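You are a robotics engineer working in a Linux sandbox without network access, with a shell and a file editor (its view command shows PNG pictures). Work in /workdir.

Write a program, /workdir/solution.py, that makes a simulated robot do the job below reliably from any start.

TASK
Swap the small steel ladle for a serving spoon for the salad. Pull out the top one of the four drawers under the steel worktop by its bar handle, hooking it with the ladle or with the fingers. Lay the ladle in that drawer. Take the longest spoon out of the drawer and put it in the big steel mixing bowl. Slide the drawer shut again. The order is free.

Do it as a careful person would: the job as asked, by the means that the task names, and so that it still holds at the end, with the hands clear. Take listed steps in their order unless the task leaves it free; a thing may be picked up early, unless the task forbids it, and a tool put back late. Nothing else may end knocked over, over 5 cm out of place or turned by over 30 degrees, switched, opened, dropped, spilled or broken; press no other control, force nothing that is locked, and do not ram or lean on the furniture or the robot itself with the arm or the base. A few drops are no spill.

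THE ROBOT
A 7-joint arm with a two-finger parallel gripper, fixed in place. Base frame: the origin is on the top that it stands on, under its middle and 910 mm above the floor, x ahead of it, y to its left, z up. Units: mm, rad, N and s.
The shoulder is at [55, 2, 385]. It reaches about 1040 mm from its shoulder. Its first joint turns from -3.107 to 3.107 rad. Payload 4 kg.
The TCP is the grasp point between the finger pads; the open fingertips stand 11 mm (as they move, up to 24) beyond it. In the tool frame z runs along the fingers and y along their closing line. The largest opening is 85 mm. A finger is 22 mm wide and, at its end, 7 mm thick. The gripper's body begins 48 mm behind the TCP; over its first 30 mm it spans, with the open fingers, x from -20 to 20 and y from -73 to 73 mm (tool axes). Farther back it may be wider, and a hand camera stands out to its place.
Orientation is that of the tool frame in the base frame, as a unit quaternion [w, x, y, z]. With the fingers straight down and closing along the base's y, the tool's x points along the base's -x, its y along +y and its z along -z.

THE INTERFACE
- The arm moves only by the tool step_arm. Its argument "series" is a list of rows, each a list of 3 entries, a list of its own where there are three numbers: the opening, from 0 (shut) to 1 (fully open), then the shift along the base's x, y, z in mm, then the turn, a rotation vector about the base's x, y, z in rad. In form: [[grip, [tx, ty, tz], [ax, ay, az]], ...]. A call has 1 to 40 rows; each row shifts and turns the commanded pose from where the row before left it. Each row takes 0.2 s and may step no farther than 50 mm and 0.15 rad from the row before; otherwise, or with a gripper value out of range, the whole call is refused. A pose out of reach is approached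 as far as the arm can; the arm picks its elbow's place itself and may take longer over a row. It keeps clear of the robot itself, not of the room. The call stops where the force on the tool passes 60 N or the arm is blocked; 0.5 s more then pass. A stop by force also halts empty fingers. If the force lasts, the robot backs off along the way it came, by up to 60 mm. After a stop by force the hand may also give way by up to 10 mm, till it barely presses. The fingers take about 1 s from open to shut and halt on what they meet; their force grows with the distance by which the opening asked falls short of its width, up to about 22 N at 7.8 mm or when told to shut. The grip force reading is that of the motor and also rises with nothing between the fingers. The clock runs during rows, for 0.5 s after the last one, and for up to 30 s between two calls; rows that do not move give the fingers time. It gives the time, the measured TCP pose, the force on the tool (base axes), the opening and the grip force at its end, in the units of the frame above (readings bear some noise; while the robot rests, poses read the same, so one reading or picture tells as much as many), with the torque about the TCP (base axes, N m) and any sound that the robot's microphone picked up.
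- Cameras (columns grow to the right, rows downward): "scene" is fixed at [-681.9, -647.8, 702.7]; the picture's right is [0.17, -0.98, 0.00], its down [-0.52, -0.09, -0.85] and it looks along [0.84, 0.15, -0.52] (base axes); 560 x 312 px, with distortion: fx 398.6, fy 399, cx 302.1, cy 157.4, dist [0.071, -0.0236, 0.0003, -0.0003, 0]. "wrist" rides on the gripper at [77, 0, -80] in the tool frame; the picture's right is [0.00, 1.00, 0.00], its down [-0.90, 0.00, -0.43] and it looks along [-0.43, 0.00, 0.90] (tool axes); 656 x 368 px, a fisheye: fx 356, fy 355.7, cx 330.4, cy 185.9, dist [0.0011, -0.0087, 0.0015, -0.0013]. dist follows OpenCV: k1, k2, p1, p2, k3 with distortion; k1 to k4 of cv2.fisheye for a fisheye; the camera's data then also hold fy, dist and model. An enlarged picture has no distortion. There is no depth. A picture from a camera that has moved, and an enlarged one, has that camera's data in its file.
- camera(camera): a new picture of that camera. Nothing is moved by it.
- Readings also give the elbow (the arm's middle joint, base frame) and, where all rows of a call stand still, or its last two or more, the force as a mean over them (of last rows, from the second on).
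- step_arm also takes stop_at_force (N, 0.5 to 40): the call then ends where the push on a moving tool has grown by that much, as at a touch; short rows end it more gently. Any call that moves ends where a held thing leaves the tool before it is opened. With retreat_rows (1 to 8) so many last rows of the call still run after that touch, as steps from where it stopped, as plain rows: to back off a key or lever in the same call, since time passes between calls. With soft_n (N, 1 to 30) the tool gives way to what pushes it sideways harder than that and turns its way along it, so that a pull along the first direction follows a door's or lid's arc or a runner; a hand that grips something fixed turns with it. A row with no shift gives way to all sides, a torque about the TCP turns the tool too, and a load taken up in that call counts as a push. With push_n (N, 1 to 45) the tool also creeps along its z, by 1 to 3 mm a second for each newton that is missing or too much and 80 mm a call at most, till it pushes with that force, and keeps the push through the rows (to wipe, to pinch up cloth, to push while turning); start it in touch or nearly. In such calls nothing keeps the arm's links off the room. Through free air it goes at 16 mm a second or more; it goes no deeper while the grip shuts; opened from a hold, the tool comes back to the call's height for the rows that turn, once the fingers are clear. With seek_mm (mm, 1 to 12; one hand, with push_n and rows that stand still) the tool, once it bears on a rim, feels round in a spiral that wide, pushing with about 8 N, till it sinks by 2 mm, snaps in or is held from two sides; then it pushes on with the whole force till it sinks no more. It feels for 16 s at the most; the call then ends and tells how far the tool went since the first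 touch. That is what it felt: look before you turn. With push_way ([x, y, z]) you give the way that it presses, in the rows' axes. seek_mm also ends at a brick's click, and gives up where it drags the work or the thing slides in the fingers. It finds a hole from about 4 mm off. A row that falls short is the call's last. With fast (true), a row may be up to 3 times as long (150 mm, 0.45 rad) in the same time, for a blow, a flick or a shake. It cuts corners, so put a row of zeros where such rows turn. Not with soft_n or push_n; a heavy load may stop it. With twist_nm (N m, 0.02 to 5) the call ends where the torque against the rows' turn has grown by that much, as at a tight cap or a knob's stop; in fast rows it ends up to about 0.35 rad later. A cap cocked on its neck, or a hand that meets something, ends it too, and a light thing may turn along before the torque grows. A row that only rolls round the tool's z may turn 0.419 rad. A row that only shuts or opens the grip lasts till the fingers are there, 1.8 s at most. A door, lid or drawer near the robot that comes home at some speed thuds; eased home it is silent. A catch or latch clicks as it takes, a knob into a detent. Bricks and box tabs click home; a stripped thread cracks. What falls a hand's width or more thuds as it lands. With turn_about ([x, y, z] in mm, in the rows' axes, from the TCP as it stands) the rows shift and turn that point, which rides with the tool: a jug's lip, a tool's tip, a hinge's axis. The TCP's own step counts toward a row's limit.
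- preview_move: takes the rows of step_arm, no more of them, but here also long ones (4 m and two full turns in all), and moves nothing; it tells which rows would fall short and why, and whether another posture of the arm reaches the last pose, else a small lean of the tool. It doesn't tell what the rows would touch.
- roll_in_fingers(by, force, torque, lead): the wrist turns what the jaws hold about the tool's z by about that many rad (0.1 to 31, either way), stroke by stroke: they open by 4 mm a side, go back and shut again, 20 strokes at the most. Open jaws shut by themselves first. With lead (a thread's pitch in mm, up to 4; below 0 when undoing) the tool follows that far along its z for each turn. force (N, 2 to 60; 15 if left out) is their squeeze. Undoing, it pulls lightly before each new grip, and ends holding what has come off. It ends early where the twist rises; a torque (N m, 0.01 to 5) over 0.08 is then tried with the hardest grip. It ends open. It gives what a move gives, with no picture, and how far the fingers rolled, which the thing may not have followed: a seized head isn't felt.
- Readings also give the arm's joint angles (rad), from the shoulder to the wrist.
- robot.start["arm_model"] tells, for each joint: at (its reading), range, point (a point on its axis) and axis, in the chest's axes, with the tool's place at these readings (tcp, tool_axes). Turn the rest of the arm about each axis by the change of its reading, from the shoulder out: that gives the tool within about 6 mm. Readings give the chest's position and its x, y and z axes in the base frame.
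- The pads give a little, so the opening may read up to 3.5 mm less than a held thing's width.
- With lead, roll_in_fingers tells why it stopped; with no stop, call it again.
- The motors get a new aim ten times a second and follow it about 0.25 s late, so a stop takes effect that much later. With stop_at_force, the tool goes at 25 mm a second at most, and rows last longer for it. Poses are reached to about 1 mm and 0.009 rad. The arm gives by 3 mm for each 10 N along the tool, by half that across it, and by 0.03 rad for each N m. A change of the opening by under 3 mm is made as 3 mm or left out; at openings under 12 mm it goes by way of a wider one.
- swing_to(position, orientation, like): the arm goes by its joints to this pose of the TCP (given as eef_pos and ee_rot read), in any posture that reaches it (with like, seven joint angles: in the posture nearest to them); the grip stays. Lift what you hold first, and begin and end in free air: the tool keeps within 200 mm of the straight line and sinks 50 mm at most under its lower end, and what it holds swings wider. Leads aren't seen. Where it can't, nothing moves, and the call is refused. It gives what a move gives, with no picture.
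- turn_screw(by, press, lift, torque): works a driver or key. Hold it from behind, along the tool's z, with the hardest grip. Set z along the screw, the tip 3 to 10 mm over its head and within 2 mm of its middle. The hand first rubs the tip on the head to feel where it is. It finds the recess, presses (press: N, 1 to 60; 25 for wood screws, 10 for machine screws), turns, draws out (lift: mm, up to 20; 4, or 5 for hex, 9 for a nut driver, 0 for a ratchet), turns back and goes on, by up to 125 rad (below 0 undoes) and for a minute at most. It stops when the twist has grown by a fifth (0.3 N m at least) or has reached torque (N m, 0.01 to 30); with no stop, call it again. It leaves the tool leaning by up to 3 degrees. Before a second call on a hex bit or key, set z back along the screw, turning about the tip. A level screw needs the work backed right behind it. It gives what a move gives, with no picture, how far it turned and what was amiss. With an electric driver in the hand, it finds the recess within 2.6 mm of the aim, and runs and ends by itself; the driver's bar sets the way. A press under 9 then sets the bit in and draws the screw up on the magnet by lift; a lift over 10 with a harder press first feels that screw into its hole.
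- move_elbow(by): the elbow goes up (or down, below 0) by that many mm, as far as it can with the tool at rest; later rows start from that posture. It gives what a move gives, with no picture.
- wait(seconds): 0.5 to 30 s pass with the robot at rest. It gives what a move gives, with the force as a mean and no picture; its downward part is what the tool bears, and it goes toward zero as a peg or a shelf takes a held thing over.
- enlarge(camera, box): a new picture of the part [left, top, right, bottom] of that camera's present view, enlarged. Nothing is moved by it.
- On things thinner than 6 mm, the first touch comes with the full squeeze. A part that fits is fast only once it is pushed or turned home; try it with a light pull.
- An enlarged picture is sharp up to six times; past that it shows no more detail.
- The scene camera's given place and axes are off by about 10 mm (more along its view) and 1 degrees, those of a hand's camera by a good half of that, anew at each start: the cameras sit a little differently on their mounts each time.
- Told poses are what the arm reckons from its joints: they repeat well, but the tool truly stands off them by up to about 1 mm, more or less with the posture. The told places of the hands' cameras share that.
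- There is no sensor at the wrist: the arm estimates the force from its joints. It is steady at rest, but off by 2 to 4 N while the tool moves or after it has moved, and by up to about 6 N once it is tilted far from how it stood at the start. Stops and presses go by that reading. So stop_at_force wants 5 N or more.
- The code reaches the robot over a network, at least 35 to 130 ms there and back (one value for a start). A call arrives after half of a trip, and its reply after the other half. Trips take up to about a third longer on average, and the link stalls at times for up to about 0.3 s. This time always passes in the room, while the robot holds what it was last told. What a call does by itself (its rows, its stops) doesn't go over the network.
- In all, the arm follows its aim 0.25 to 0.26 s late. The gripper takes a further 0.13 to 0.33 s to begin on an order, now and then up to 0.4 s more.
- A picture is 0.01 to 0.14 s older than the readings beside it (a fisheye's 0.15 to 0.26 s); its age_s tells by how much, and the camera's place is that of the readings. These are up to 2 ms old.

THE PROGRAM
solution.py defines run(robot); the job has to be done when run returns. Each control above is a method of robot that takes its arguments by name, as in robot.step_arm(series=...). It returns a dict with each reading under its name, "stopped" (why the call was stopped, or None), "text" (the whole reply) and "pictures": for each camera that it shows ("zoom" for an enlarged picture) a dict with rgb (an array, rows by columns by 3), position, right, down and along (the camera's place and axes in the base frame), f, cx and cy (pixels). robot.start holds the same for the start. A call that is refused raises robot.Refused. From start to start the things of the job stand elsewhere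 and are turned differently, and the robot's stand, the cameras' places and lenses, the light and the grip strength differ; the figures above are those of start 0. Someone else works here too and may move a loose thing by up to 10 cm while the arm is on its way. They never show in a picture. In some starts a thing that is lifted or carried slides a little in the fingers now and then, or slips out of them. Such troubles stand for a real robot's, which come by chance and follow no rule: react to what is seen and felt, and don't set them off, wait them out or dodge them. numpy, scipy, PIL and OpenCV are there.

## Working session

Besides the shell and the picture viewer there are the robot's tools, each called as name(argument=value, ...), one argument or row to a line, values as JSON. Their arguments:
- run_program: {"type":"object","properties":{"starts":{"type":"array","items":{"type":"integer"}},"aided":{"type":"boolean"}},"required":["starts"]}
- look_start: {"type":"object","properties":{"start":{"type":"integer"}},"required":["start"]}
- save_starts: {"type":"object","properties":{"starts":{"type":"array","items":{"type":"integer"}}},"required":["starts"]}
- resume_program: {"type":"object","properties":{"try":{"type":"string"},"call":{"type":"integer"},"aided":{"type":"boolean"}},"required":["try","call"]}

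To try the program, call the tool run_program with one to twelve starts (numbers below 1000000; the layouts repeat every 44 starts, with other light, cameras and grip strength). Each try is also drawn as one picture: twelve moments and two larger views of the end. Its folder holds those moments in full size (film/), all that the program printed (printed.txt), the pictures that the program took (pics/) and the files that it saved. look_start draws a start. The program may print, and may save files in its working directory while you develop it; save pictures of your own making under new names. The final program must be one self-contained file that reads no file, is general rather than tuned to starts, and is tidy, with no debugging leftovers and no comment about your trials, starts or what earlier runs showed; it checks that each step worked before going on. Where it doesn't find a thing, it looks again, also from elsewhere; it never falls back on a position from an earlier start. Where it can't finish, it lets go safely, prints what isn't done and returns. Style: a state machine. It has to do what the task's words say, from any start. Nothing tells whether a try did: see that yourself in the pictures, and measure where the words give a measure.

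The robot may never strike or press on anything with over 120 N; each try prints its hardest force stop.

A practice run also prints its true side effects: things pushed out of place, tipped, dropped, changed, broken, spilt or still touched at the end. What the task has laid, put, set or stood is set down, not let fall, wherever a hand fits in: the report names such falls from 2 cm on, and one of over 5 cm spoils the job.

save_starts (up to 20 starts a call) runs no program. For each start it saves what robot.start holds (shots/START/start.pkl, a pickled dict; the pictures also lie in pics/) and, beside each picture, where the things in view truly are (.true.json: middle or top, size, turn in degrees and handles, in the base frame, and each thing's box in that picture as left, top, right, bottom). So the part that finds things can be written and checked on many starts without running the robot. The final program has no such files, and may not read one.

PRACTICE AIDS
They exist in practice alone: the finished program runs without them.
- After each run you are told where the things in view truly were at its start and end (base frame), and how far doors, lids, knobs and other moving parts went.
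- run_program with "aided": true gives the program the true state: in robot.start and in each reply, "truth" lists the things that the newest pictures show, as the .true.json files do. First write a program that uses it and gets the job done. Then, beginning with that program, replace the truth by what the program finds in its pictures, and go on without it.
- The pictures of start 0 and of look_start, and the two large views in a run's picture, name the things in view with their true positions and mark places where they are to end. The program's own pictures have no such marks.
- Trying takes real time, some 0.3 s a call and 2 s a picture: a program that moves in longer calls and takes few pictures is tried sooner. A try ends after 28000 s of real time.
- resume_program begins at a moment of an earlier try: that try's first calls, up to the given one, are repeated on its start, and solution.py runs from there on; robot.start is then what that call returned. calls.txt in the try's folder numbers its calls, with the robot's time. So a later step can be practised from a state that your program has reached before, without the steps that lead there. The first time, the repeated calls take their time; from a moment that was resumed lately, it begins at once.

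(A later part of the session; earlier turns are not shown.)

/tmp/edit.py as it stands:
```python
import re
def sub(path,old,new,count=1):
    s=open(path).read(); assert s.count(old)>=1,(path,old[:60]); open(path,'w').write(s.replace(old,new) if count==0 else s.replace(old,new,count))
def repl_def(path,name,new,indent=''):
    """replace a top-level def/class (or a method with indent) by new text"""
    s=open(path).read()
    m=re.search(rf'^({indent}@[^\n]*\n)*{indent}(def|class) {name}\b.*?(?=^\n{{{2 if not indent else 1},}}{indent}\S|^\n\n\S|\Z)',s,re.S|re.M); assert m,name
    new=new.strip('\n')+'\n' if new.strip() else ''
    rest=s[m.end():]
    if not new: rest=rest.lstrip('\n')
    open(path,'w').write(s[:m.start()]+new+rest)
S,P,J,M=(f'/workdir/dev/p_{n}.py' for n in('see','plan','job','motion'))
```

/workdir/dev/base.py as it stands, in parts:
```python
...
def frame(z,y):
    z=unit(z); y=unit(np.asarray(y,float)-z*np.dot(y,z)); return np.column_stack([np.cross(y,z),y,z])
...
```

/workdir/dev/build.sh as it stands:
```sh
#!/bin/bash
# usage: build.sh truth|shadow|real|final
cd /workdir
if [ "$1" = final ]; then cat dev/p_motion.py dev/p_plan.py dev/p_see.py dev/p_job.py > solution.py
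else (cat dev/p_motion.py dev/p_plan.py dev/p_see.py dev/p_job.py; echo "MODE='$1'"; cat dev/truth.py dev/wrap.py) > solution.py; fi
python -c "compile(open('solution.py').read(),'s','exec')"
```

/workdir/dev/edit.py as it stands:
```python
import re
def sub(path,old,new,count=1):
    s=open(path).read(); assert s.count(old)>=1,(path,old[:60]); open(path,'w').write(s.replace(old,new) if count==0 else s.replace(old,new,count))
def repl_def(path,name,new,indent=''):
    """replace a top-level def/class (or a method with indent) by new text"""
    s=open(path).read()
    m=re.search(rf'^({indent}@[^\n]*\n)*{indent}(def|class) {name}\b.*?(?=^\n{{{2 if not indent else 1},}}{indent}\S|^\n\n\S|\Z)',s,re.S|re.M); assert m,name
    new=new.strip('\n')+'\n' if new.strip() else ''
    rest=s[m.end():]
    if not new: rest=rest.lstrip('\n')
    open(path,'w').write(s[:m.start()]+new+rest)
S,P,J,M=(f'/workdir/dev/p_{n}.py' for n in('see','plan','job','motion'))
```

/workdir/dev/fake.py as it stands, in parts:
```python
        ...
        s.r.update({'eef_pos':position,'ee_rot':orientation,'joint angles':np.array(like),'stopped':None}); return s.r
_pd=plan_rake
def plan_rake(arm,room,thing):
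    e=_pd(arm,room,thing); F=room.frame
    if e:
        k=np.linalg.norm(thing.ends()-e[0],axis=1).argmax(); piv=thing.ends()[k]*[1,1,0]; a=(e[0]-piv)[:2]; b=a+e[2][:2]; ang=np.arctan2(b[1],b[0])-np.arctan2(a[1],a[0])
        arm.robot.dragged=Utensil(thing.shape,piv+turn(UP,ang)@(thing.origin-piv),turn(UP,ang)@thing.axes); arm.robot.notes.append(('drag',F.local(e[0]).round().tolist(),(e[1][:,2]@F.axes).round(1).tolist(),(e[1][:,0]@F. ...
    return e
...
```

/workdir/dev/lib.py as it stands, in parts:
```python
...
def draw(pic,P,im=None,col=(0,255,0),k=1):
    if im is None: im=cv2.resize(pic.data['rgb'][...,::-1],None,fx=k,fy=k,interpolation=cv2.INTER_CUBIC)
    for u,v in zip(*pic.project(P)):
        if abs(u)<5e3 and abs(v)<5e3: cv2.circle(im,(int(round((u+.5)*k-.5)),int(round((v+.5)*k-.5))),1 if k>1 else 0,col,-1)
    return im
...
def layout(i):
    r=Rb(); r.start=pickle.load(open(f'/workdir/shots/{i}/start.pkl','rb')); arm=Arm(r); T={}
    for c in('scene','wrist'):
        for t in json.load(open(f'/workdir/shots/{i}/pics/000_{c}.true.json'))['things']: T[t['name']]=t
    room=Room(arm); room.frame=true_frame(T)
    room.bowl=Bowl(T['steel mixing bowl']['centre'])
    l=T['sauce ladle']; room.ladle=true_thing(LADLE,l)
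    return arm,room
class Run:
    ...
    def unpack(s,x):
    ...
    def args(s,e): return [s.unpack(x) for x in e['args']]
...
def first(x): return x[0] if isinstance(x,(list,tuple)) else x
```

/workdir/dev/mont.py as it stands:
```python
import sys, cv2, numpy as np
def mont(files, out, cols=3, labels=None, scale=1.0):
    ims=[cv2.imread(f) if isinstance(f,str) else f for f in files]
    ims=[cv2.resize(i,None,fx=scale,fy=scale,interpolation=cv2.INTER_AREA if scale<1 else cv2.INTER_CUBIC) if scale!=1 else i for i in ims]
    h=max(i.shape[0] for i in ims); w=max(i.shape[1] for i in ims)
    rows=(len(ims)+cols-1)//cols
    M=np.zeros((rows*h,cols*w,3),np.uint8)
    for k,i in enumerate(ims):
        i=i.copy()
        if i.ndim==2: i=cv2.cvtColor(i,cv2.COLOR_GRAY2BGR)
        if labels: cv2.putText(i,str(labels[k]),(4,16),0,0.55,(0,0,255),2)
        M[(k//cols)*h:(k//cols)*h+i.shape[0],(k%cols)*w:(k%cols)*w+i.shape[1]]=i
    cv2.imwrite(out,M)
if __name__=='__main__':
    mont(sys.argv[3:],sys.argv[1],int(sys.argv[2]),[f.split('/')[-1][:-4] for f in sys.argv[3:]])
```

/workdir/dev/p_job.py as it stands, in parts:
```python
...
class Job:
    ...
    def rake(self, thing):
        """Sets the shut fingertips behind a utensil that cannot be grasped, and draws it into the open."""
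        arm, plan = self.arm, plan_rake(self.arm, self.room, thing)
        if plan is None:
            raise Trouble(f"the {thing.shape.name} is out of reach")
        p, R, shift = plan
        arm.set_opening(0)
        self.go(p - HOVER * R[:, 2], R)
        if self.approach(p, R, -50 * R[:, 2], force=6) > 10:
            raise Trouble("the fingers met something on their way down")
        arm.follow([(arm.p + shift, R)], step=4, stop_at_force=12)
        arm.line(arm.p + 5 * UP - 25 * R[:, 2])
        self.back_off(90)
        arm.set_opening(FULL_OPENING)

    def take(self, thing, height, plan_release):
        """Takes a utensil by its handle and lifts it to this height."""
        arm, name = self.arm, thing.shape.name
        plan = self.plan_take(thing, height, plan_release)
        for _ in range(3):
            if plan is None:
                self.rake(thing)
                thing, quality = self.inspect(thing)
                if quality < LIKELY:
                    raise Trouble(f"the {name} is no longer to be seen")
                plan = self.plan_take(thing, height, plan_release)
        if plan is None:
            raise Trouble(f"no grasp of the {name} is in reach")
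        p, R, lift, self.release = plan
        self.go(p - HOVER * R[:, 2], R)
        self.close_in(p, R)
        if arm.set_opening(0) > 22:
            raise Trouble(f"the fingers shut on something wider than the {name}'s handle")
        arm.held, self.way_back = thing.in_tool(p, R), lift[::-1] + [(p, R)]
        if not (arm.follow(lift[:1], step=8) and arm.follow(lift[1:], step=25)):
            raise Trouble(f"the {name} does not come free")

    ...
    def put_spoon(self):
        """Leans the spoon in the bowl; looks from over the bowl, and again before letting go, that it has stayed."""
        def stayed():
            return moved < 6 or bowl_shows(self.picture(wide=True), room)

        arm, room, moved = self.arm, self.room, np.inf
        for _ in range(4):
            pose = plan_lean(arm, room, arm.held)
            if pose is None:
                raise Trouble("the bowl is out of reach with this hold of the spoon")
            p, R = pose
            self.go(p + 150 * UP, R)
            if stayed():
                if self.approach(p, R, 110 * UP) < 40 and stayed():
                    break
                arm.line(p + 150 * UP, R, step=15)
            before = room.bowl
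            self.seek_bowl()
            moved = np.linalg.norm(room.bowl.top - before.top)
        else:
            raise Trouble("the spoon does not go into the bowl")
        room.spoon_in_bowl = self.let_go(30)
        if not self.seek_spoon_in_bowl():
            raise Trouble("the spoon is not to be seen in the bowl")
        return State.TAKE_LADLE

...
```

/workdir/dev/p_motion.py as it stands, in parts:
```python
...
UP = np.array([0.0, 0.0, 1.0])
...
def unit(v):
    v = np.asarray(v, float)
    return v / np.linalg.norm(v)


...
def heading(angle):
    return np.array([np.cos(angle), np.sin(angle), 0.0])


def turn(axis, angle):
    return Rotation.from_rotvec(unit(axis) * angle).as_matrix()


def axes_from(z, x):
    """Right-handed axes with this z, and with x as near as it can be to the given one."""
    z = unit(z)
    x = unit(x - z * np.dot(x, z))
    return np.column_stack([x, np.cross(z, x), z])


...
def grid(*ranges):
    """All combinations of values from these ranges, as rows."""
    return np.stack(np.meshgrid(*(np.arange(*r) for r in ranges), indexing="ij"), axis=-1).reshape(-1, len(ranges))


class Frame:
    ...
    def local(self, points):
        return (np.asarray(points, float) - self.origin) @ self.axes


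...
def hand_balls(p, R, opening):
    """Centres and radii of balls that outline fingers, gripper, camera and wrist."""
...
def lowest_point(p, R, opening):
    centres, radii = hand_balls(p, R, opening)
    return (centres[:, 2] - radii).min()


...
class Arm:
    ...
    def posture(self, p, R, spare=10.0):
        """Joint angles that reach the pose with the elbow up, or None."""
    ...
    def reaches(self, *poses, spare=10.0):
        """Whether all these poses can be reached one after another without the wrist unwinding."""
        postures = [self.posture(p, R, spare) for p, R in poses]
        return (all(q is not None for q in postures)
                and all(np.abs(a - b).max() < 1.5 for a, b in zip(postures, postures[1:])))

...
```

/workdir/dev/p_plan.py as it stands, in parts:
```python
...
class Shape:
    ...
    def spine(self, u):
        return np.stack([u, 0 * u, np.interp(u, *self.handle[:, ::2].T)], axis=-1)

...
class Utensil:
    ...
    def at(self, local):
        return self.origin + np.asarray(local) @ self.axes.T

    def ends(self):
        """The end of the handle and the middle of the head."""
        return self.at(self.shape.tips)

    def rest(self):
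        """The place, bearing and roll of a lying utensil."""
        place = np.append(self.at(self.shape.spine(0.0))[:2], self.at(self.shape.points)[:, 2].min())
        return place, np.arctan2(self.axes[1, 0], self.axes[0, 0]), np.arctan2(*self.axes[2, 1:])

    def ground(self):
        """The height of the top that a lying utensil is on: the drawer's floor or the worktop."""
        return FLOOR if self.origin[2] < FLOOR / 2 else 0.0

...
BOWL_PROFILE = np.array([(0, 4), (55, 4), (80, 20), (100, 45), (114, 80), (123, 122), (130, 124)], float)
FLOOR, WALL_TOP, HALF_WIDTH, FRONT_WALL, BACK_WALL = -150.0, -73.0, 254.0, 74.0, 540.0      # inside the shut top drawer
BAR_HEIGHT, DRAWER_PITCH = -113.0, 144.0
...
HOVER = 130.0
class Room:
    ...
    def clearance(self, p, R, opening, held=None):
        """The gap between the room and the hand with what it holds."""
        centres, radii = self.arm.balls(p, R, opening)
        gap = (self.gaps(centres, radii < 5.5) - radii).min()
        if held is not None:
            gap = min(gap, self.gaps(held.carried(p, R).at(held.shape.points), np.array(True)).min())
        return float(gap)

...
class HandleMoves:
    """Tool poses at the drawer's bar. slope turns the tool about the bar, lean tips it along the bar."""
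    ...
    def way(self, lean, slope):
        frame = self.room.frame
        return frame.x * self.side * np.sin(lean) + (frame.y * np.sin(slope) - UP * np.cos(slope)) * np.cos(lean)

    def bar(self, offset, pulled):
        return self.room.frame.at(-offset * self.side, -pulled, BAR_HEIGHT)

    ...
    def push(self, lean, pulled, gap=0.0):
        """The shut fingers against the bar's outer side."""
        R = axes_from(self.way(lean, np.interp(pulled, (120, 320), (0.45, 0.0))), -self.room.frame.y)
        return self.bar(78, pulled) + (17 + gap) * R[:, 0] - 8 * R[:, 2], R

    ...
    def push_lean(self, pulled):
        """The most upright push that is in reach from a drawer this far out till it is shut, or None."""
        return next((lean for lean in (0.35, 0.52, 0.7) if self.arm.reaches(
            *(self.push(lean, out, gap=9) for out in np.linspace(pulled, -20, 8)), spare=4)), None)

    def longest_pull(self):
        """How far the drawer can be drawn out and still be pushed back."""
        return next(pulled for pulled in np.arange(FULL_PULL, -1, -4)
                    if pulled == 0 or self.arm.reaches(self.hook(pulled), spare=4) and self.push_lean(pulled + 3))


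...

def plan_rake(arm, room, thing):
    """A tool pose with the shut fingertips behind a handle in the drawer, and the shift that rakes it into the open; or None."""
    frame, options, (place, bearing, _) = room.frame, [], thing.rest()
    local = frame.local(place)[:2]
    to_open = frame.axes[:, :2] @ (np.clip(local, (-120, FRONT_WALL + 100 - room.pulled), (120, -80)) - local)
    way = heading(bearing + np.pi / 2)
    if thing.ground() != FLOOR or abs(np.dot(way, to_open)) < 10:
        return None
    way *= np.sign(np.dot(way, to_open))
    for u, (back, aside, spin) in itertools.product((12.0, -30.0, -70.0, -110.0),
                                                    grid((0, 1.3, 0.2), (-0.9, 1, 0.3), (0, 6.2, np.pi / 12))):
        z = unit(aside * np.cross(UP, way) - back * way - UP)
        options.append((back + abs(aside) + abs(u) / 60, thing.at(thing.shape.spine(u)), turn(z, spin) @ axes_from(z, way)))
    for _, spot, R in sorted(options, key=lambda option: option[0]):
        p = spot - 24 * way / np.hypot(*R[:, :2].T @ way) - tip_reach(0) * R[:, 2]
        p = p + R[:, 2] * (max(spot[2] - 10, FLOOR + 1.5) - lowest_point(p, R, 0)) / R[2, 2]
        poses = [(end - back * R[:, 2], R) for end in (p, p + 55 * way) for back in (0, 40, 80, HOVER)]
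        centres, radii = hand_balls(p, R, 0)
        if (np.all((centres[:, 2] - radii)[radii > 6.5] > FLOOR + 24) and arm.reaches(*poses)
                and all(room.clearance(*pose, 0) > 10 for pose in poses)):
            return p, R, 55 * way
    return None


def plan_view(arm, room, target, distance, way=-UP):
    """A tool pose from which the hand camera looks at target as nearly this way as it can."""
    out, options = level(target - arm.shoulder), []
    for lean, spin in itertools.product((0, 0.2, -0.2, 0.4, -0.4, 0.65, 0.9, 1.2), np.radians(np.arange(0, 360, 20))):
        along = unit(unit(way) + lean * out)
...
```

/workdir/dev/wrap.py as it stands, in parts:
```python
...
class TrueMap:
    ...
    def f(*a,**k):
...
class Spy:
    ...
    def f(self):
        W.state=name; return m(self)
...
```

```bash
cd /workdir; export OMP_NUM_THREADS=1; cat > /tmp/g.py <<'E'
exec(open('/workdir/dev/lib.py').read())
ims=[]
for r,i in(('024_start137',15),('024_start133',15)):
    R=Run(r); e=R.finds[i]; R.mount=e['mount']; A=R.args(e); p=A[1][0]; room=A[2]; print(room.pulled,e['T']['top drawer'])
    im=None
    for y,c in((540,(0,255,0)),(560,(0,0,255))):
        im=draw(p,np.array([R.F.at(x,y-e['T']['top drawer']['now'],FLOOR) for x in range(-250,251,10)]),im,c,k=1) if im is None or 1 else im
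    ims.append(cv2.resize(im,(560,560)))
cv2.imwrite('/workdir/dev/m.png',np.hstack(ims))
def why(arm,room,thing):
    frame,(place,bearing,_)=room.frame,thing.rest(); way=heading(bearing+np.pi/2); way*=-np.sign(way@frame.y)
    for u in(12.,-30.,-70.):
        C=collections.Counter(); best=[]
        for back,aside,spin in grid((0,1.7,.2),(-.9,1,.3),(0,6.2,np.pi/12)):
            z=unit(aside*np.cross(UP,way)-back*way-UP); R=turn(z,spin)@axes_from(z,way); spot=thing.at(thing.shape.spine(u))
            p=spot-24*way/np.hypot(*R[:,:2].T@way)-24*z; p=p+z*(max(spot[2]-10,FLOOR+1.5)-lowest_point(p,R,0))/z[2]
            poses=[(end-b*z,R) for end in(p,p+55*way) for b in(0,40,80,HOVER)]; c,r=hand_balls(p,R,0)
            if not np.all((c[:,2]-r)[r>6.5]>FLOOR+24): C['low']+=1; continue
            if not arm.reaches(*poses[:4]): C['reach']+=1; continue
            if not arm.reaches(*poses): C['reach2']+=1; continue
            g=[round(room.clearance(*q,0),1) for q in poses]; best.append((min(g),back.round(1),aside.round(1),spin.round(1),g,frame.local(p+24*z).round().tolist()))
        print(u,C); [print('   ',*b) for b in sorted(best,reverse=True)[:3]]
for r,i in(('024_start137',12),('024_start133',12)):
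    R=Run(r); e=R.finds[i]; room=R.unpack(e['args'][2]); why(R.arm,room,first(R.unpack(e['true'])))
E
timeout 550 python3 /tmp/g.py
```

```text
418.3423925608061 {'name': 'top drawer', 'centre': [700.0, -291.0, -131.0], 'handles': [[700.0, -536.0, -113.0]], 'moves': 'slides', 'axis': [0.0, -1.0, 0.0], 'now': 417.7, 'shut_open': [0.0, 475.0]}
467.19238936463074 {'name': 'top drawer', 'centre': [700.0, 219.0, -131.0], 'handles': [[873.0, 46.0, -113.0]], 'moves': 'slides', 'axis': [0.71, -0.71, 0.0], 'now': 466.9, 'shut_open': [0.0, 475.0]}
12.0 Counter({'low': 674, 'reach': 581, 'reach2': 34})
    -14.0 1.0 0.9 4.5 [-14.0, -5.1, 13.0, 29.7, 23.4, 43.8, 57.5, 80.9] [-11.0, 80.0, -135.0]
    -16.7 0.8 0.6 0.0 [-16.7, -8.6, 5.0, 18.2, 23.9, 36.4, 48.0, 70.2] [-11.0, 80.0, -137.0]
    -16.9 0.8 0.9 4.7 [-11.2, -16.9, 1.9, 22.1, 12.0, 30.3, 53.1, 73.8] [-10.0, 78.0, -136.0]
-30.0 Counter({'low': 905, 'reach': 386, 'reach2': 40})
    -8.5 0.8 0.9 4.5 [-8.5, -0.2, 18.7, 36.3, 20.5, 46.1, 66.9, 87.6] [-50.0, 64.0, -141.0]
    -10.3 1.0 0.9 4.2 [-10.3, 18.5, 31.7, 44.4, 19.1, 43.0, 66.9, 95.1] [-51.0, 66.0, -141.0]
    -12.2 0.6 0.9 4.7 [-9.7, -12.2, 2.9, 26.3, 19.6, 31.5, 54.9, 78.1] [-49.0, 62.0, -141.0]
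-70.0 Counter({'low': 905, 'reach': 350, 'reach2': 46})
    2.5 0.8 0.3 6.0 [2.5, 11.6, 29.2, 45.8, 25.6, 56.0, 73.1, 97.7] [-89.0, 49.0, -142.0]
    1.6 0.8 0.3 1.0 [1.6, 13.3, 29.2, 45.8, 26.0, 56.4, 73.0, 97.8] [-89.0, 49.0, -142.0]
    0.2 0.6 0.6 1.3 [1.2, 0.2, 21.6, 40.1, 26.2, 52.1, 62.1, 74.4] [-89.0, 46.0, -142.0]
12.0 Counter({'low': 674, 'reach': 498, 'reach2': 62})
    -0.5 1.0 0.3 1.0 [-0.5, 3.6, 23.6, 40.3, 27.6, 53.6, 66.7, 94.5] [-50.0, 65.0, -136.0]
    -0.6 1.2 0.9 4.5 [-0.6, 9.3, 30.5, 48.9, 21.5, 43.7, 65.9, 90.5] [-49.0, 62.0, -135.0]
    -4.4 1.0 0.3 1.3 [-4.4, -0.8, 22.6, 40.5, 24.5, 50.7, 67.4, 94.6] [-50.0, 65.0, -137.0]
-30.0 Counter({'low': 905, 'reach': 392, 'reach2': 27})
    -11.2 0.8 0.9 4.5 [-11.2, -1.6, 5.3, 26.4, 20.5, 35.6, 59.4, 79.6] [-7.0, 65.0, -141.0]
    -12.4 1.2 0.6 3.9 [-12.4, 17.3, 29.6, 42.2, 19.1, 43.0, 66.9, 95.0] [-9.0, 72.0, -141.0]
    -12.9 1.0 0.6 4.2 [-12.9, 1.8, 19.5, 35.4, 21.0, 47.0, 66.2, 89.1] [-8.0, 69.0, -141.0]
-70.0 Counter({'low': 905, 'reach': 413, 'reach2': 27})
    -13.4 1.0 0.6 4.2 [-13.4, 0.4, 18.1, 34.0, 21.0, 47.0, 65.0, 87.6] [29.0, 71.0, -141.0]
    -13.4 0.8 0.9 4.5 [-13.4, -1.6, 3.1, 24.4, 20.5, 33.5, 57.2, 77.4] [29.0, 67.0, -141.0]
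    -14.6 1.0 0.9 4.2 [-14.6, 11.9, 20.5, 34.5, 19.1, 43.0, 66.9, 86.7] [28.0, 69.0, -141.0]
```

View /workdir/dev/m.png

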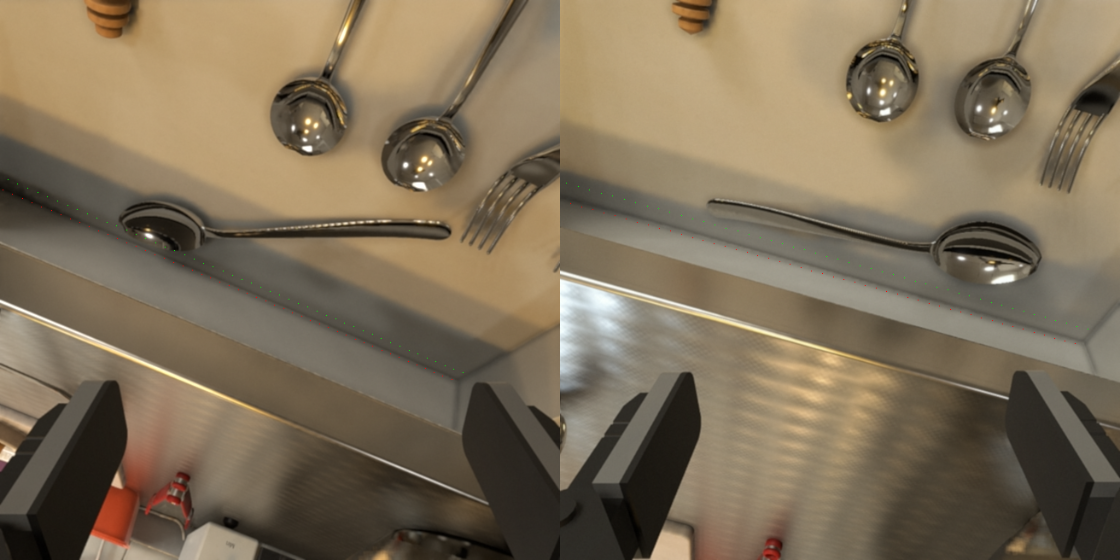

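```bash
cd /workdir; export OMP_NUM_THREADS=1; sed -i 's/74.0, 540.0 /74.0, 560.0 /' dev/p_plan.py; cat > /tmp/g.py <<'E'
exec(open('/workdir/dev/lib.py').read())
seen=set()
for i in range(44):
    arm,room=layout(i); m=HandleMoves(arm,room); key=tuple(room.frame.local(arm.shoulder)[:2].round(-1))
    def hook(pulled,lean):
        R=axes_from(m.way(lean,0.05),-room.frame.y); return m.bar(52,pulled)-17*R[:,0]-11*R[:,2],R
    lim=lambda f: next((p for p in range(472,0,-4) if arm.reaches(f(p),spare=4)),0)
    L=m.longest_pull()
    if L<460 : print(i,key,L,'hook',[lim(lambda p:hook(p,l)) for l in(.45,.6,.75,.9)],'push',[lim(lambda p:m.push(l,p+3,9)) for l in(.52,.7,.85,1.)],[m.push_lean(p) for p in (L+3,L+7)])
print(arm.upper,arm.fore,arm.hand)
arm,room=layout(5); m=HandleMoves(arm,room); room.pulled=470
for l in(.45,.6,.75,.9,1.0):
    R=axes_from(m.way(l,0.05),-room.frame.y); p=m.bar(52,470)-17*R[:,0]-11*R[:,2]; print(l,room.clearance(p,R,0),arm.posture(p,R,4), room.clearance(*m.push(l,470),0),arm.posture(*m.push(l,473,9),4))
E
timeout 550 python3 /tmp/g.py
```

```text
0 (np.float64(-610.0), np.float64(160.0)) 404.0 hook [404, 424, 436, 440] push [396, 412, 416, 408] [0.7, 0.7]
3 (np.float64(-590.0), np.float64(170.0)) 408.0 hook [408, 428, 440, 440] push [400, 412, 416, 408] [0.7, 0.7]
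4 (np.float64(-660.0), np.float64(160.0)) 364.0 hook [364, 388, 404, 412] push [364, 384, 388, 384] [0.52, 0.7]
5 (np.float64(-640.0), np.float64(120.0)) 420.0 hook [420, 444, 460, 464] push [420, 436, 440, 436] [0.52, 0.7]
8 (np.float64(-640.0), np.float64(120.0)) 420.0 hook [420, 444, 460, 464] push [420, 436, 440, 436] [0.52, 0.7]
9 (np.float64(-560.0), np.float64(210.0)) 388.0 hook [388, 404, 412, 412] push [376, 388, 384, 376] [0.7, None]
16 (np.float64(-560.0), np.float64(160.0)) 436.0 hook [436, 452, 460, 460] push [428, 436, 436, 428] [0.7, None]
18 (np.float64(-660.0), np.float64(160.0)) 364.0 hook [364, 392, 404, 412] push [364, 384, 388, 384] [0.52, 0.7]
20 (np.float64(-590.0), np.float64(170.0)) 408.0 hook [408, 428, 440, 440] push [400, 412, 416, 408] [0.7, 0.7]
22 (np.float64(-660.0), np.float64(130.0)) 400.0 hook [400, 424, 440, 444] push [396, 416, 424, 420] [0.7, 0.7]
23 (np.float64(-560.0), np.float64(210.0)) 388.0 hook [388, 404, 412, 412] push [376, 388, 384, 376] [0.7, None]
24 (np.float64(610.0), np.float64(160.0)) 404.0 hook [404, 424, 436, 440] push [396, 412, 416, 408] [0.7, 0.7]
27 (np.float64(-610.0), np.float64(160.0)) 404.0 hook [404, 424, 436, 440] push [396, 412, 416, 408] [0.7, 0.7]
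32 (np.float64(-660.0), np.float64(160.0)) 364.0 hook [364, 388, 404, 412] push [364, 384, 388, 384] [0.52, 0.7]
34 (np.float64(-610.0), np.float64(160.0)) 404.0 hook [404, 424, 436, 440] push [396, 412, 416, 408] [0.7, 0.7]
37 (np.float64(-690.0), np.float64(120.0)) 376.0 hook [376, 404, 424, 432] push [380, 404, 408, 408] [0.52, 0.52]
38 (np.float64(-560.0), np.float64(210.0)) 388.0 hook [388, 404, 412, 412] push [376, 388, 384, 376] [0.7, None]
420.82567649800075 314.4374818624523 309.50003231017604
0.45 5.177946245219358 None 9.347693851765428 None
0.6 -3.750897786245858 None 4.569698386004456 None
0.75 -10.560908328698474 None 4.0 None
0.9 -14.135609293434129 None 4.0 None
1.0 -15.325826744710586 None 4.0 None
```

```bash
cd /workdir/dev; cat > /tmp/e.py <<'E'
exec(open('/workdir/dev/edit.py').read())
repl_def(P,'plan_rake','''def plan_rake(arm, room, thing):
    """How to rake a thing into the open part of the drawer, or None.

    It gives a tool pose with the shut fingertips behind the handle or in the hollow of the head, and a shift from there.
    """
    frame, shape, options, (place, bearing, _) = room.frame, thing.shape, [], thing.rest()
    local = frame.local(place)[:2]
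    to_open = frame.axes[:, :2] @ (np.clip(local, (-120, FRONT_WALL + 100 - room.pulled), (120, -80)) - local)
    way = heading(bearing + np.pi / 2)
    if thing.ground() != FLOOR or abs(np.dot(way, to_open)) < 10:
        return None
    way *= np.sign(np.dot(way, to_open))
    spots = [(abs(u) / 60, thing.at(shape.spine(u)), 24) for u in (12.0, -30.0, -70.0, -110.0) if u > shape.handle[0, 0]]
    if np.dot(thing.axes[2], shape.inward) < -0.7:
        spots.append((0.3, thing.ends()[1], 0))
    for back, aside, spin in grid((0, 1.3, 0.2), (-0.9, 1, 0.3), (0, 6.2, np.pi / 12)):
        z = unit(aside * np.cross(UP, way) - back * way - UP)
        R = turn(z, spin) @ axes_from(z, way)
        options += [(cost + back + abs(aside), spot - behind * np.hypot(1, back) * way, R) for cost, spot, behind in spots]
    for _, spot, R in sorted(options, key=lambda option: option[0]):
        p = spot + R[:, 2] * (max(spot[2] - 10, FLOOR + 1.5) - lowest_point(spot, R, 0)) / R[2, 2]
        poses = [(end - back * R[:, 2], R) for end in (p, p + 45 * way) for back in (0, 40, 80, HOVER)]
        centres, radii = hand_balls(p, R, 0)
        if (np.all((centres[:, 2] - radii)[radii > 6.5] > FLOOR + 24) and arm.reaches(*poses)
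                and all(room.clearance(*pose, 0) > 8 for pose in poses)):
            return p, R, 45 * way
    return None
''')
sub(J,"        for _ in range(3):\n            if plan is None:\n                self.rake","        for _ in range(4):\n            if plan is None:\n                self.rake")
sub(J,"Sets the shut fingertips behind a utensil that cannot be grasped, and draws it into the open.","Draws a utensil that cannot be grasped into the open with the shut fingertips.")
E
python3 /tmp/e.py; sed -i 's/b=a+e\[2\]\[:2\]/b=a+e[2][:2]*.73/' fake.py; export OMP_NUM_THREADS=1; timeout 500 python3 fake.py "[1,5,0,29,11]"; ./build.sh shadow
```

```text
1 ['Done.'] [('drag', [-129.0, 1.0, -120.0], [-0.1, 0.5, -0.9], [0.1, -0.8, -0.5])] 1132 9
5 ['Done.'] [('drag', [-129.0, 20.0, -124.0], [0.0, 0.6, -0.8], [0.4, -0.7, -0.6]), ('drag', [-83.0, 11.0, -123.0], [-0.0, 0.6, -0.8], [0.5, -0.7, -0.5]), ('drag', [-42.0, 8.0, -124.0], [0.2, 0.6, -0.8], [0.5, -0.8, -0.4])] 1205 18
0 ['Done.'] [] 1051 6
29 ['Done.'] [] 1158 5
11 ['Done.'] [] 1076 4
```

run_program(
  starts=[177,181,132,141,152,153,155,170,171,172,173,174],
  aided=true,
)

```text
start 177: the program ran to its end; ended at 495 s after 223 calls; force stops 0; side effects: none; picture: runs/025_start177/film.png
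truly, at the start (base frame, mm): top drawer middle [370.0, 549.0, -131.0], slid to 0.0 (shut 0.0, open 475.0); sauce ladle middle [617.0, 583.0, 30.0], turned 173.0 degrees; steel mixing bowl middle [280.0, 279.0, 63.0], turned -136.0 degrees
truly, at the end (base frame, mm): top drawer middle [370.0, 549.0, -131.0], slid to 0.0 (shut 0.0, open 475.0); serving spoon middle [231.0, 314.0, 84.0], turned -39.0 degrees; steel mixing bowl middle [280.0, 279.0, 63.0], turned -136.0 degrees; toaster oven temperature dial middle [141.0, 597.0, 192.0], turned to 0.0 degrees (shut 0.0, open 270.0); toaster oven door middle [-25.0, 451.0, 143.0], turned to -0.0 degrees (shut 0.0, open 88.0)
truly, parts that move: top drawer slides from 0 (shut) to 475 (open) mm: 0 at the start, 0 to 465.2 on the way, 0 at the end; toaster oven temperature dial turns from 0 (shut) to 270 (open) degrees: 0 at the start, 0 to 0 on the way, 0 at the end; toaster oven door turns from 0 (shut) to 88 (open) degrees: -0 at the start, -0 to -0 on the way, -0 at the end; toaster oven timer dial turns from 0 (shut) to 270 (open) degrees: 0 at the start, 0 to 0 on the way, 0 at the end; second drawer slides from 0 (shut) to 475 (open) mm: 0 at the start, 0 to 0 on the way, 0 at the end; third drawer slides from 0 (shut) to 475 (open) mm: 0 at the start, 0 to 0 on the way, 0 at the end; induction hob heat dial turns from 210 (shut) to 0 (open) degrees: 210 at the start, 210 to 210 on the way, 210 at the end
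? take_spoon find_lying 14 999 [17.    0.43  0.33]
? take_spoon find_lying 15 11 [3.   0.66 0.  ]
TAKE_SPOON: the spoon is out of reach
? take_spoon find_lying 20 999 [17.    0.43  0.33]
? take_spoon find_lying 22 15 [3.   0.61 0.  ]
? take_spoon find_lying 23 13 [11.    0.61  0.33]
Done.

start 181: the program ran to its end; ended at 476 s after 232 calls; force stops 0; side effects: none; picture: runs/025_start181/film.png
truly, at the start (base frame, mm): top drawer middle [700.0, 127.0, -131.0], slid to 0.0 (shut 0.0, open 475.0); sauce ladle middle [788.0, -6.0, 30.0], turned 108.0 degrees; steel mixing bowl middle [425.0, 31.0, 63.0], turned -157.0 degrees
truly, at the end (base frame, mm): top drawer middle [700.0, 127.0, -131.0], slid to 0.0 (shut 0.0, open 475.0); steel mixing bowl middle [425.0, 31.0, 63.0], turned -157.0 degrees; toaster oven door middle [351.0, 337.0, 143.0], turned to -0.0 degrees (shut 0.0, open 88.0); toaster oven temperature dial middle [572.0, 323.0, 192.0], turned to 0.0 degrees (shut 0.0, open 270.0)
truly, parts that move: top drawer slides from 0 (shut) to 475 (open) mm: 0 at the start, 0 to 416 on the way, 0 at the end; toaster oven temperature dial turns from 0 (shut) to 270 (open) degrees: 0 at the start, 0 to 0 on the way, 0 at the end; toaster oven door turns from 0 (shut) to 88 (open) degrees: -0 at the start, -0 to -0 on the way, -0 at the end; toaster oven timer dial turns from 0 (shut) to 270 (open) degrees: 0 at the start, 0 to 0 on the way, 0 at the end; second drawer slides from 0 (shut) to 475 (open) mm: 0 at the start, 0 to 0 on the way, 0 at the end; third drawer slides from 0 (shut) to 475 (open) mm: 0 at the start, 0 to 0 on the way, 0 at the end
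? take_spoon find_lying 13 15 [3.   0.76 0.  ]
TAKE_SPOON: the spoon is out of reach
? take_spoon find_lying 19 15 [3.   0.76 0.  ]
TAKE_SPOON: the spoon is out of reach
? take_spoon find_lying 24 13 [9.   0.62 0.31]
? take_spoon find_lying 25 15 [3.   0.74 0.  ]
TAKE_SPOON: the spoon is out of reach
? take_spoon find_lying 31 15 [3.   0.76 0.  ]
TAKE_SPOON: the spoon is out of reach
? take_spoon find_lying 36 13 [9.   0.62 0.27]
? take_spoon find_lying 37 15 [3.   0.77 0.  ]
TAKE_SPOON: the spoon is out of reach
TAKE_LADLE: the ladle is not between the fingers
Not done: the longest spoon is not in the bowl.

start 132: the program ran to its end; ended at 525 s after 254 calls; force stops 0; side effects: none; picture: runs/025_start132/film.png
truly, at the start (base frame, mm): top drawer middle [549.0, -370.0, -131.0], slid to 0.0 (shut 0.0, open 475.0); sauce ladle middle [613.0, -463.0, 30.0], turned 138.0 degrees; steel mixing bowl middle [254.0, -158.0, 63.0], turned 144.0 degrees
truly, at the end (base frame, mm): top drawer middle [549.0, -370.0, -131.0], slid to 0.0 (shut 0.0, open 475.0); serving spoon middle [193.0, -154.0, 85.0], turned -8.0 degrees; steel mixing bowl middle [254.0, -158.0, 63.0], turned 144.0 degrees; toaster oven door middle [451.0, 25.0, 143.0], turned to -0.0 degrees (shut 0.0, open 88.0); toaster oven temperature dial middle [597.0, -140.0, 192.0], turned to 0.0 degrees (shut 0.0, open 270.0)
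truly, parts that move: top drawer slides from 0 (shut) to 475 (open) mm: 0 at the start, 0 to 398.6 on the way, 0 at the end; toaster oven temperature dial turns from 0 (shut) to 270 (open) degrees: 0 at the start, 0 to 0 on the way, 0 at the end; toaster oven door turns from 0 (shut) to 88 (open) degrees: -0 at the start, -0 to -0 on the way, -0 at the end; toaster oven timer dial turns from 0 (shut) to 270 (open) degrees: 0 at the start, 0 to 0 on the way, 0 at the end; second drawer slides from 0 (shut) to 475 (open) mm: 0 at the start, 0 to 0 on the way, 0 at the end; third drawer slides from 0 (shut) to 475 (open) mm: 0 at the start, 0 to 0 on the way, 0 at the end; induction hob heat dial turns from 210 (shut) to 0 (open) degrees: 210 at the start, 210 to 210 on the way, 210 at the end
? take_spoon find_lying 14 999 [9.   0.28 0.26]
? take_spoon find_lying 15 999 [17.    0.43  0.43]
? take_spoon find_lying 16 999 [11.    0.44  0.32]
? take_spoon find_lying 17 577 [11.   0.5  0. ]
TAKE_SPOON: the spoon is out of reach
? take_spoon find_lying 27 999 [9.   0.28 0.24]
? take_spoon find_lying 28 999 [17.    0.43  0.42]
? take_spoon find_lying 29 999 [11.    0.44  0.34]
? take_spoon find_lying 30 999 [11.    0.45  0.  ]
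Done.

start 141: the program ran to its end; ended at 454 s after 202 calls; force stops 0; side effects: none; picture: runs/025_start141/film.png
truly, at the start (base frame, mm): top drawer middle [479.0, -370.0, -131.0], slid to 0.0 (shut 0.0, open 475.0); sauce ladle middle [572.0, -636.0, 30.0], turned -75.0 degrees; steel mixing bowl middle [204.0, -226.0, 63.0], turned 38.0 degrees; toaster oven door middle [381.0, 25.0, 143.0], turned to -0.0 degrees (shut 0.0, open 88.0); toaster oven temperature dial middle [526.0, -141.0, 192.0], turned to 0.0 degrees (shut 0.0, open 270.0)
truly, at the end (base frame, mm): top drawer middle [479.0, -370.0, -131.0], slid to 0.0 (shut 0.0, open 475.0); serving spoon middle [227.0, -170.0, 84.0], turned -102.0 degrees; steel mixing bowl middle [203.0, -226.0, 63.0], turned 38.0 degrees; toaster oven door middle [381.0, 25.0, 143.0], turned to -0.0 degrees (shut 0.0, open 88.0); toaster oven temperature dial middle [526.0, -141.0, 192.0], turned to 0.0 degrees (shut 0.0, open 270.0)
truly, parts that move: top drawer slides from 0 (shut) to 475 (open) mm: 0 at the start, 0 to 378.9 on the way, 0 at the end; toaster oven door turns from 0 (shut) to 88 (open) degrees: -0 at the start, -0 to -0 on the way, -0 at the end; toaster oven temperature dial turns from 0 (shut) to 270 (open) degrees: 0 at the start, 0 to 0 on the way, 0 at the end; toaster oven timer dial turns from 0 (shut) to 270 (open) degrees: 0 at the start, 0 to 0 on the way, 0 at the end; second drawer slides from 0 (shut) to 475 (open) mm: 0 at the start, 0 to 0 on the way, 0 at the end; third drawer slides from 0 (shut) to 475 (open) mm: 0 at the start, 0 to 0 on the way, 0 at the end; induction hob heat dial turns from 210 (shut) to 0 (open) degrees: 210 at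 the start, 210 to 210 on the way, 210 at the end
TAKE_LADLE: the ladle is not between the fingers
? lay_ladle find_lying 28 999 [25.    0.37  0.34]
Done.

start 152: the program ran to its end; ended at 333 s after 156 calls; force stops 0; side effects: none; picture: runs/025_start152/film.png
truly, at the start (base frame, mm): top drawer middle [650.0, 77.0, -131.0], slid to 0.0 (shut 0.0, open 475.0); sauce ladle middle [792.0, 22.0, 30.0], turned -41.0 degrees; steel mixing bowl middle [520.0, -10.0, 63.0], turned 0.0 degrees; toaster oven door middle [301.0, 287.0, 143.0], turned to -0.0 degrees (shut 0.0, open 88.0)
truly, at the end (base frame, mm): top drawer middle [650.0, 77.0, -131.0], slid to 0.0 (shut 0.0, open 475.0); serving spoon middle [431.0, 4.0, 96.0], turned -11.0 degrees; steel mixing bowl middle [520.0, -10.0, 63.0], turned 1.0 degrees; toaster oven temperature dial middle [522.0, 273.0, 192.0], turned to 0.0 degrees (shut 0.0, open 270.0); toaster oven timer dial middle [522.0, 273.0, 94.0], turned to 0.0 degrees (shut 0.0, open 270.0); toaster oven door middle [301.0, 287.0, 143.0], turned to -0.0 degrees (shut 0.0, open 88.0)
truly, parts that move: top drawer slides from 0 (shut) to 475 (open) mm: 0 at the start, 0 to 406.2 on the way, 0 at the end; toaster oven door turns from 0 (shut) to 88 (open) degrees: -0 at the start, -0 to -0 on the way, -0 at the end; toaster oven temperature dial turns from 0 (shut) to 270 (open) degrees: 0 at the start, 0 to 0 on the way, 0 at the end; toaster oven timer dial turns from 0 (shut) to 270 (open) degrees: 0 at the start, 0 to 0 on the way, 0 at the end; second drawer slides from 0 (shut) to 475 (open) mm: 0 at the start, 0 to 0 on the way, 0 at the end; third drawer slides from 0 (shut) to 475 (open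) mm: 0 at the start, 0 to 0 on the way, 0 at the end
Done.

start 153: the program ran to its end; ended at 437 s after 189 calls; force stops 0; side effects: none; picture: runs/025_start153/film.png
truly, at the start (base frame, mm): top drawer middle [370.0, 549.0, -131.0], slid to 0.0 (shut 0.0, open 475.0); sauce ladle middle [634.0, 602.0, 30.0], turned -142.0 degrees; steel mixing bowl middle [147.0, 279.0, 67.0], turned -68.0 degrees
truly, at the end (base frame, mm): top drawer middle [370.0, 549.0, -131.0], slid to 0.0 (shut 0.0, open 475.0); serving spoon middle [110.0, 236.0, 93.0], turned 55.0 degrees; steel mixing bowl middle [143.0, 282.0, 66.0], turned -63.0 degrees; toaster oven door middle [-25.0, 451.0, 143.0], turned to -0.0 degrees (shut 0.0, open 88.0); toaster oven temperature dial middle [141.0, 597.0, 192.0], turned to 0.0 degrees (shut 0.0, open 270.0)
truly, parts that move: top drawer slides from 0 (shut) to 475 (open) mm: 0 at the start, 0 to 467.9 on the way, 0 at the end; toaster oven temperature dial turns from 0 (shut) to 270 (open) degrees: 0 at the start, 0 to 0 on the way, 0 at the end; toaster oven door turns from 0 (shut) to 88 (open) degrees: -0 at the start, -0 to -0 on the way, -0 at the end; toaster oven timer dial turns from 0 (shut) to 270 (open) degrees: 0 at the start, 0 to 0 on the way, 0 at the end; second drawer slides from 0 (shut) to 475 (open) mm: 0 at the start, 0 to 0 on the way, 0 at the end; third drawer slides from 0 (shut) to 475 (open) mm: 0 at the start, 0 to 0 on the way, 0 at the end; induction hob heat dial turns from 210 (shut) to 0 (open) degrees: 210 at the start, 210 to 210 on the way, 210 at the end
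? find_things find_lying 5 999 [25.    0.47  0.34]
? lay_ladle find_lying 23 12 [25.    0.5   0.39]
Done.

start 155: the program ran to its end; ended at 328 s after 160 calls; force stops 0; side effects: none; picture: runs/025_start155/film.png
truly, at the start (base frame, mm): top drawer middle [479.0, -370.0, -131.0], slid to 0.0 (shut 0.0, open 475.0); sauce ladle middle [495.0, -519.0, 30.0], turned -141.0 degrees; steel mixing bowl middle [310.0, -173.0, 63.0], turned -146.0 degrees; toaster oven door middle [381.0, 25.0, 143.0], turned to -0.0 degrees (shut 0.0, open 88.0); induction hob heat dial middle [98.0, 169.0, 37.0], turned to 210.0 degrees (shut 210.0, open 0.0); toaster oven temperature dial middle [526.0, -141.0, 192.0], turned to 0.0 degrees (shut 0.0, open 270.0)
truly, at the end (base frame, mm): top drawer middle [479.0, -370.0, -131.0], slid to 0.0 (shut 0.0, open 475.0); serving spoon middle [293.0, -117.0, 83.0], turned -60.0 degrees; steel mixing bowl middle [310.0, -173.0, 63.0], turned -146.0 degrees; toaster oven temperature dial middle [526.0, -141.0, 192.0], turned to 0.0 degrees (shut 0.0, open 270.0); toaster oven door middle [381.0, 25.0, 143.0], turned to -0.0 degrees (shut 0.0, open 88.0); toaster oven timer dial middle [526.0, -141.0, 94.0], turned to 0.0 degrees (shut 0.0, open 270.0)
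truly, parts that move: top drawer slides from 0 (shut) to 475 (open) mm: 0 at the start, 0 to 382.5 on the way, 0 at the end; toaster oven door turns from 0 (shut) to 88 (open) degrees: -0 at the start, -0 to -0 on the way, -0 at the end; induction hob heat dial turns from 210 (shut) to 0 (open) degrees: 210 at the start, 210 to 210 on the way, 210 at the end; toaster oven temperature dial turns from 0 (shut) to 270 (open) degrees: 0 at the start, 0 to 0 on the way, 0 at the end; toaster oven timer dial turns from 0 (shut) to 270 (open) degrees: 0 at the start, 0 to 0 on the way, 0 at the end; second drawer slides from 0 (shut) to 475 (open) mm: 0 at the start, 0 to 0 on the way, 0 at the end; third drawer slides from 0 (shut) to 475 (open) mm: 0 at the start, 0 to 0 on the way, 0 at the end
Done.

start 170: the program ran to its end; ended at 328 s after 157 calls; force stops 0; side effects: none; picture: runs/025_start170/film.png
truly, at the start (base frame, mm): top drawer middle [479.0, -370.0, -131.0], slid to 0.0 (shut 0.0, open 475.0); sauce ladle middle [575.0, -636.0, 30.0], turned 157.0 degrees; steel mixing bowl middle [268.0, -231.0, 63.0], turned -42.0 degrees; toaster oven door middle [381.0, 25.0, 143.0], turned to -0.0 degrees (shut 0.0, open 88.0); toaster oven temperature dial middle [526.0, -141.0, 192.0], turned to 0.0 degrees (shut 0.0, open 270.0)
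truly, at the end (base frame, mm): top drawer middle [479.0, -370.0, -131.0], slid to 0.0 (shut 0.0, open 475.0); serving spoon middle [301.0, -176.0, 86.0], turned -120.0 degrees; steel mixing bowl middle [268.0, -231.0, 63.0], turned -42.0 degrees; toaster oven temperature dial middle [526.0, -141.0, 192.0], turned to 0.0 degrees (shut 0.0, open 270.0); toaster oven door middle [381.0, 25.0, 143.0], turned to -0.0 degrees (shut 0.0, open 88.0); toaster oven timer dial middle [526.0, -141.0, 94.0], turned to 0.0 degrees (shut 0.0, open 270.0)
truly, parts that move: top drawer slides from 0 (shut) to 475 (open) mm: 0 at the start, 0 to 378.3 on the way, 0 at the end; toaster oven door turns from 0 (shut) to 88 (open) degrees: -0 at the start, -0 to -0 on the way, -0 at the end; toaster oven temperature dial turns from 0 (shut) to 270 (open) degrees: 0 at the start, 0 to 0 on the way, 0 at the end; toaster oven timer dial turns from 0 (shut) to 270 (open) degrees: 0 at the start, 0 to 0 on the way, 0 at the end; second drawer slides from 0 (shut) to 475 (open) mm: 0 at the start, 0 to 0 on the way, 0 at the end; third drawer slides from 0 (shut) to 475 (open) mm: 0 at the start, 0 to 0 on the way, 0 at the end; induction hob heat dial turns from 210 (shut) to 0 (open) degrees: 210 at the start, 210 to 210 on the way, 210 at the end
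Done.

start 171: the program ran to its end; ended at 348 s after 159 calls; force stops 0; side effects: none; picture: runs/025_start171/film.png
truly, at the start (base frame, mm): top drawer middle [550.0, -127.0, -131.0], slid to 0.0 (shut 0.0, open 475.0); sauce ladle middle [295.0, -45.0, 30.0], turned -112.0 degrees; steel mixing bowl middle [680.0, -40.0, 63.0], turned 180.0 degrees; toaster oven temperature dial middle [678.0, -323.0, 192.0], turned to 0.0 degrees (shut 0.0, open 270.0)
truly, at the end (base frame, mm): top drawer middle [550.0, -127.0, -131.0], slid to -0.0 (shut 0.0, open 475.0); serving spoon middle [692.0, -99.0, 84.0], turned 100.0 degrees; steel mixing bowl middle [680.0, -40.0, 63.0], turned 180.0 degrees; toaster oven temperature dial middle [678.0, -323.0, 192.0], turned to 0.0 degrees (shut 0.0, open 270.0); toaster oven timer dial middle [678.0, -323.0, 94.0], turned to 0.0 degrees (shut 0.0, open 270.0)
truly, parts that move: top drawer slides from 0 (shut) to 475 (open) mm: 0 at the start, 0 to 466.1 on the way, -0 at the end; toaster oven temperature dial turns from 0 (shut) to 270 (open) degrees: 0 at the start, 0 to 0 on the way, 0 at the end; toaster oven timer dial turns from 0 (shut) to 270 (open) degrees: 0 at the start, 0 to 0 on the way, 0 at the end; toaster oven door turns from 0 (shut) to 88 (open) degrees: -0 at the start, -0 to -0 on the way, -0 at the end; second drawer slides from 0 (shut) to 475 (open) mm: 0 at the start, 0 to 0 on the way, 0 at the end; third drawer slides from 0 (shut) to 475 (open) mm: 0 at the start, 0 to 0 on the way, 0 at the end
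Done.

start 172: the program ran to its end; ended at 447 s after 206 calls; force stops 0; side effects: mixing bowl was pushed out of place; picture: runs/025_start172/film.png
truly, at the start (base frame, mm): top drawer middle [650.0, 127.0, -131.0], slid to 0.0 (shut 0.0, open 475.0); sauce ladle middle [853.0, 20.0, 30.0], turned -97.0 degrees; steel mixing bowl middle [520.0, 40.0, 63.0], turned 0.0 degrees
truly, at the end (base frame, mm): top drawer middle [650.0, 127.0, -131.0], slid to 0.0 (shut 0.0, open 475.0); serving spoon middle [459.0, 73.0, 82.0], turned -29.0 degrees; steel mixing bowl middle [503.0, 42.0, 63.0], turned 34.0 degrees; toaster oven temperature dial middle [522.0, 323.0, 192.0], turned to 0.0 degrees (shut 0.0, open 270.0); toaster oven timer dial middle [522.0, 323.0, 94.0], turned to 0.0 degrees (shut 0.0, open 270.0); toaster oven door middle [301.0, 337.0, 143.0], turned to -0.0 degrees (shut 0.0, open 88.0)
truly, parts that move: top drawer slides from 0 (shut) to 475 (open) mm: 0 at the start, 0 to 454.6 on the way, 0 at the end; toaster oven temperature dial turns from 0 (shut) to 270 (open) degrees: 0 at the start, 0 to 0 on the way, 0 at the end; toaster oven door turns from 0 (shut) to 88 (open) degrees: -0 at the start, -0 to -0 on the way, -0 at the end; toaster oven timer dial turns from 0 (shut) to 270 (open) degrees: 0 at the start, 0 to 0 on the way, 0 at the end; second drawer slides from 0 (shut) to 475 (open) mm: 0 at the start, 0 to 0 on the way, 0 at the end; third drawer slides from 0 (shut) to 475 (open) mm: 0 at the start, 0 to 0 on the way, 0 at the end
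LAY_LADLE: the arm fell short of its aim
TAKE_LADLE: the ladle is not between the fingers
Done.

start 173: the program ran to its end; ended at 352 s after 155 calls; force stops 0; side effects: none; picture: runs/025_start173/film.png
truly, at the start (base frame, mm): top drawer middle [370.0, 549.0, -131.0], slid to 0.0 (shut 0.0, open 475.0); sauce ladle middle [615.0, 614.0, 30.0], turned -63.0 degrees; steel mixing bowl middle [330.0, 330.0, 63.0], turned -138.0 degrees
truly, at the end (base frame, mm): top drawer middle [370.0, 549.0, -131.0], slid to 0.0 (shut 0.0, open 475.0); serving spoon middle [277.0, 352.0, 83.0], turned -9.0 degrees; steel mixing bowl middle [329.0, 330.0, 63.0], turned -138.0 degrees; toaster oven temperature dial middle [141.0, 597.0, 192.0], turned to 0.0 degrees (shut 0.0, open 270.0); toaster oven door middle [-25.0, 451.0, 143.0], turned to -0.0 degrees (shut 0.0, open 88.0)
truly, parts that move: top drawer slides from 0 (shut) to 475 (open) mm: 0 at the start, 0 to 464.8 on the way, 0 at the end; toaster oven temperature dial turns from 0 (shut) to 270 (open) degrees: 0 at the start, 0 to 0 on the way, 0 at the end; toaster oven door turns from 0 (shut) to 88 (open) degrees: -0 at the start, -0 to -0 on the way, -0 at the end; toaster oven timer dial turns from 0 (shut) to 270 (open) degrees: 0 at the start, 0 to 0 on the way, 0 at the end; second drawer slides from 0 (shut) to 475 (open) mm: 0 at the start, 0 to 0 on the way, 0 at the end; third drawer slides from 0 (shut) to 475 (open) mm: 0 at the start, 0 to 0 on the way, 0 at the end
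? find_things fit_edge 2 6 
Done.

start 174: the program ran to its end; ended at 349 s after 167 calls; force stops 0; side effects: none; picture: runs/025_start174/film.png
truly, at the start (base frame, mm): top drawer middle [550.0, -127.0, -131.0], slid to 0.0 (shut 0.0, open 475.0); sauce ladle middle [415.0, -97.0, 30.0], turned 11.0 degrees; steel mixing bowl middle [818.0, -151.0, 63.0], turned -14.0 degrees
truly, at the end (base frame, mm): top drawer middle [550.0, -127.0, -131.0], slid to 0.0 (shut 0.0, open 475.0); serving spoon middle [869.0, -122.0, 84.0], turned -149.0 degrees; steel mixing bowl middle [818.0, -151.0, 63.0], turned -14.0 degrees; toaster oven temperature dial middle [678.0, -323.0, 192.0], turned to 0.0 degrees (shut 0.0, open 270.0); toaster oven door middle [899.0, -337.0, 143.0], turned to -0.0 degrees (shut 0.0, open 88.0); toaster oven timer dial middle [678.0, -323.0, 94.0], turned to 0.0 degrees (shut 0.0, open 270.0)
truly, parts that move: top drawer slides from 0 (shut) to 475 (open) mm: 0 at the start, 0 to 465.7 on the way, 0 at the end; toaster oven temperature dial turns from 0 (shut) to 270 (open) degrees: 0 at the start, 0 to 0 on the way, 0 at the end; toaster oven timer dial turns from 0 (shut) to 270 (open) degrees: 0 at the start, 0 to 0 on the way, 0 at the end; toaster oven door turns from 0 (shut) to 88 (open) degrees: -0 at the start, -0 to -0 on the way, -0 at the end; second drawer slides from 0 (shut) to 475 (open) mm: 0 at the start, 0 to 0 on the way, 0 at the end; third drawer slides from 0 (shut) to 475 (open) mm: 0 at the start, 0 to 0 on the way, 0 at the end; induction hob heat dial turns from 210 (shut) to 0 (open) degrees: 210 at the start, 210 to 210 on the way, 210 at the end
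Done.
```

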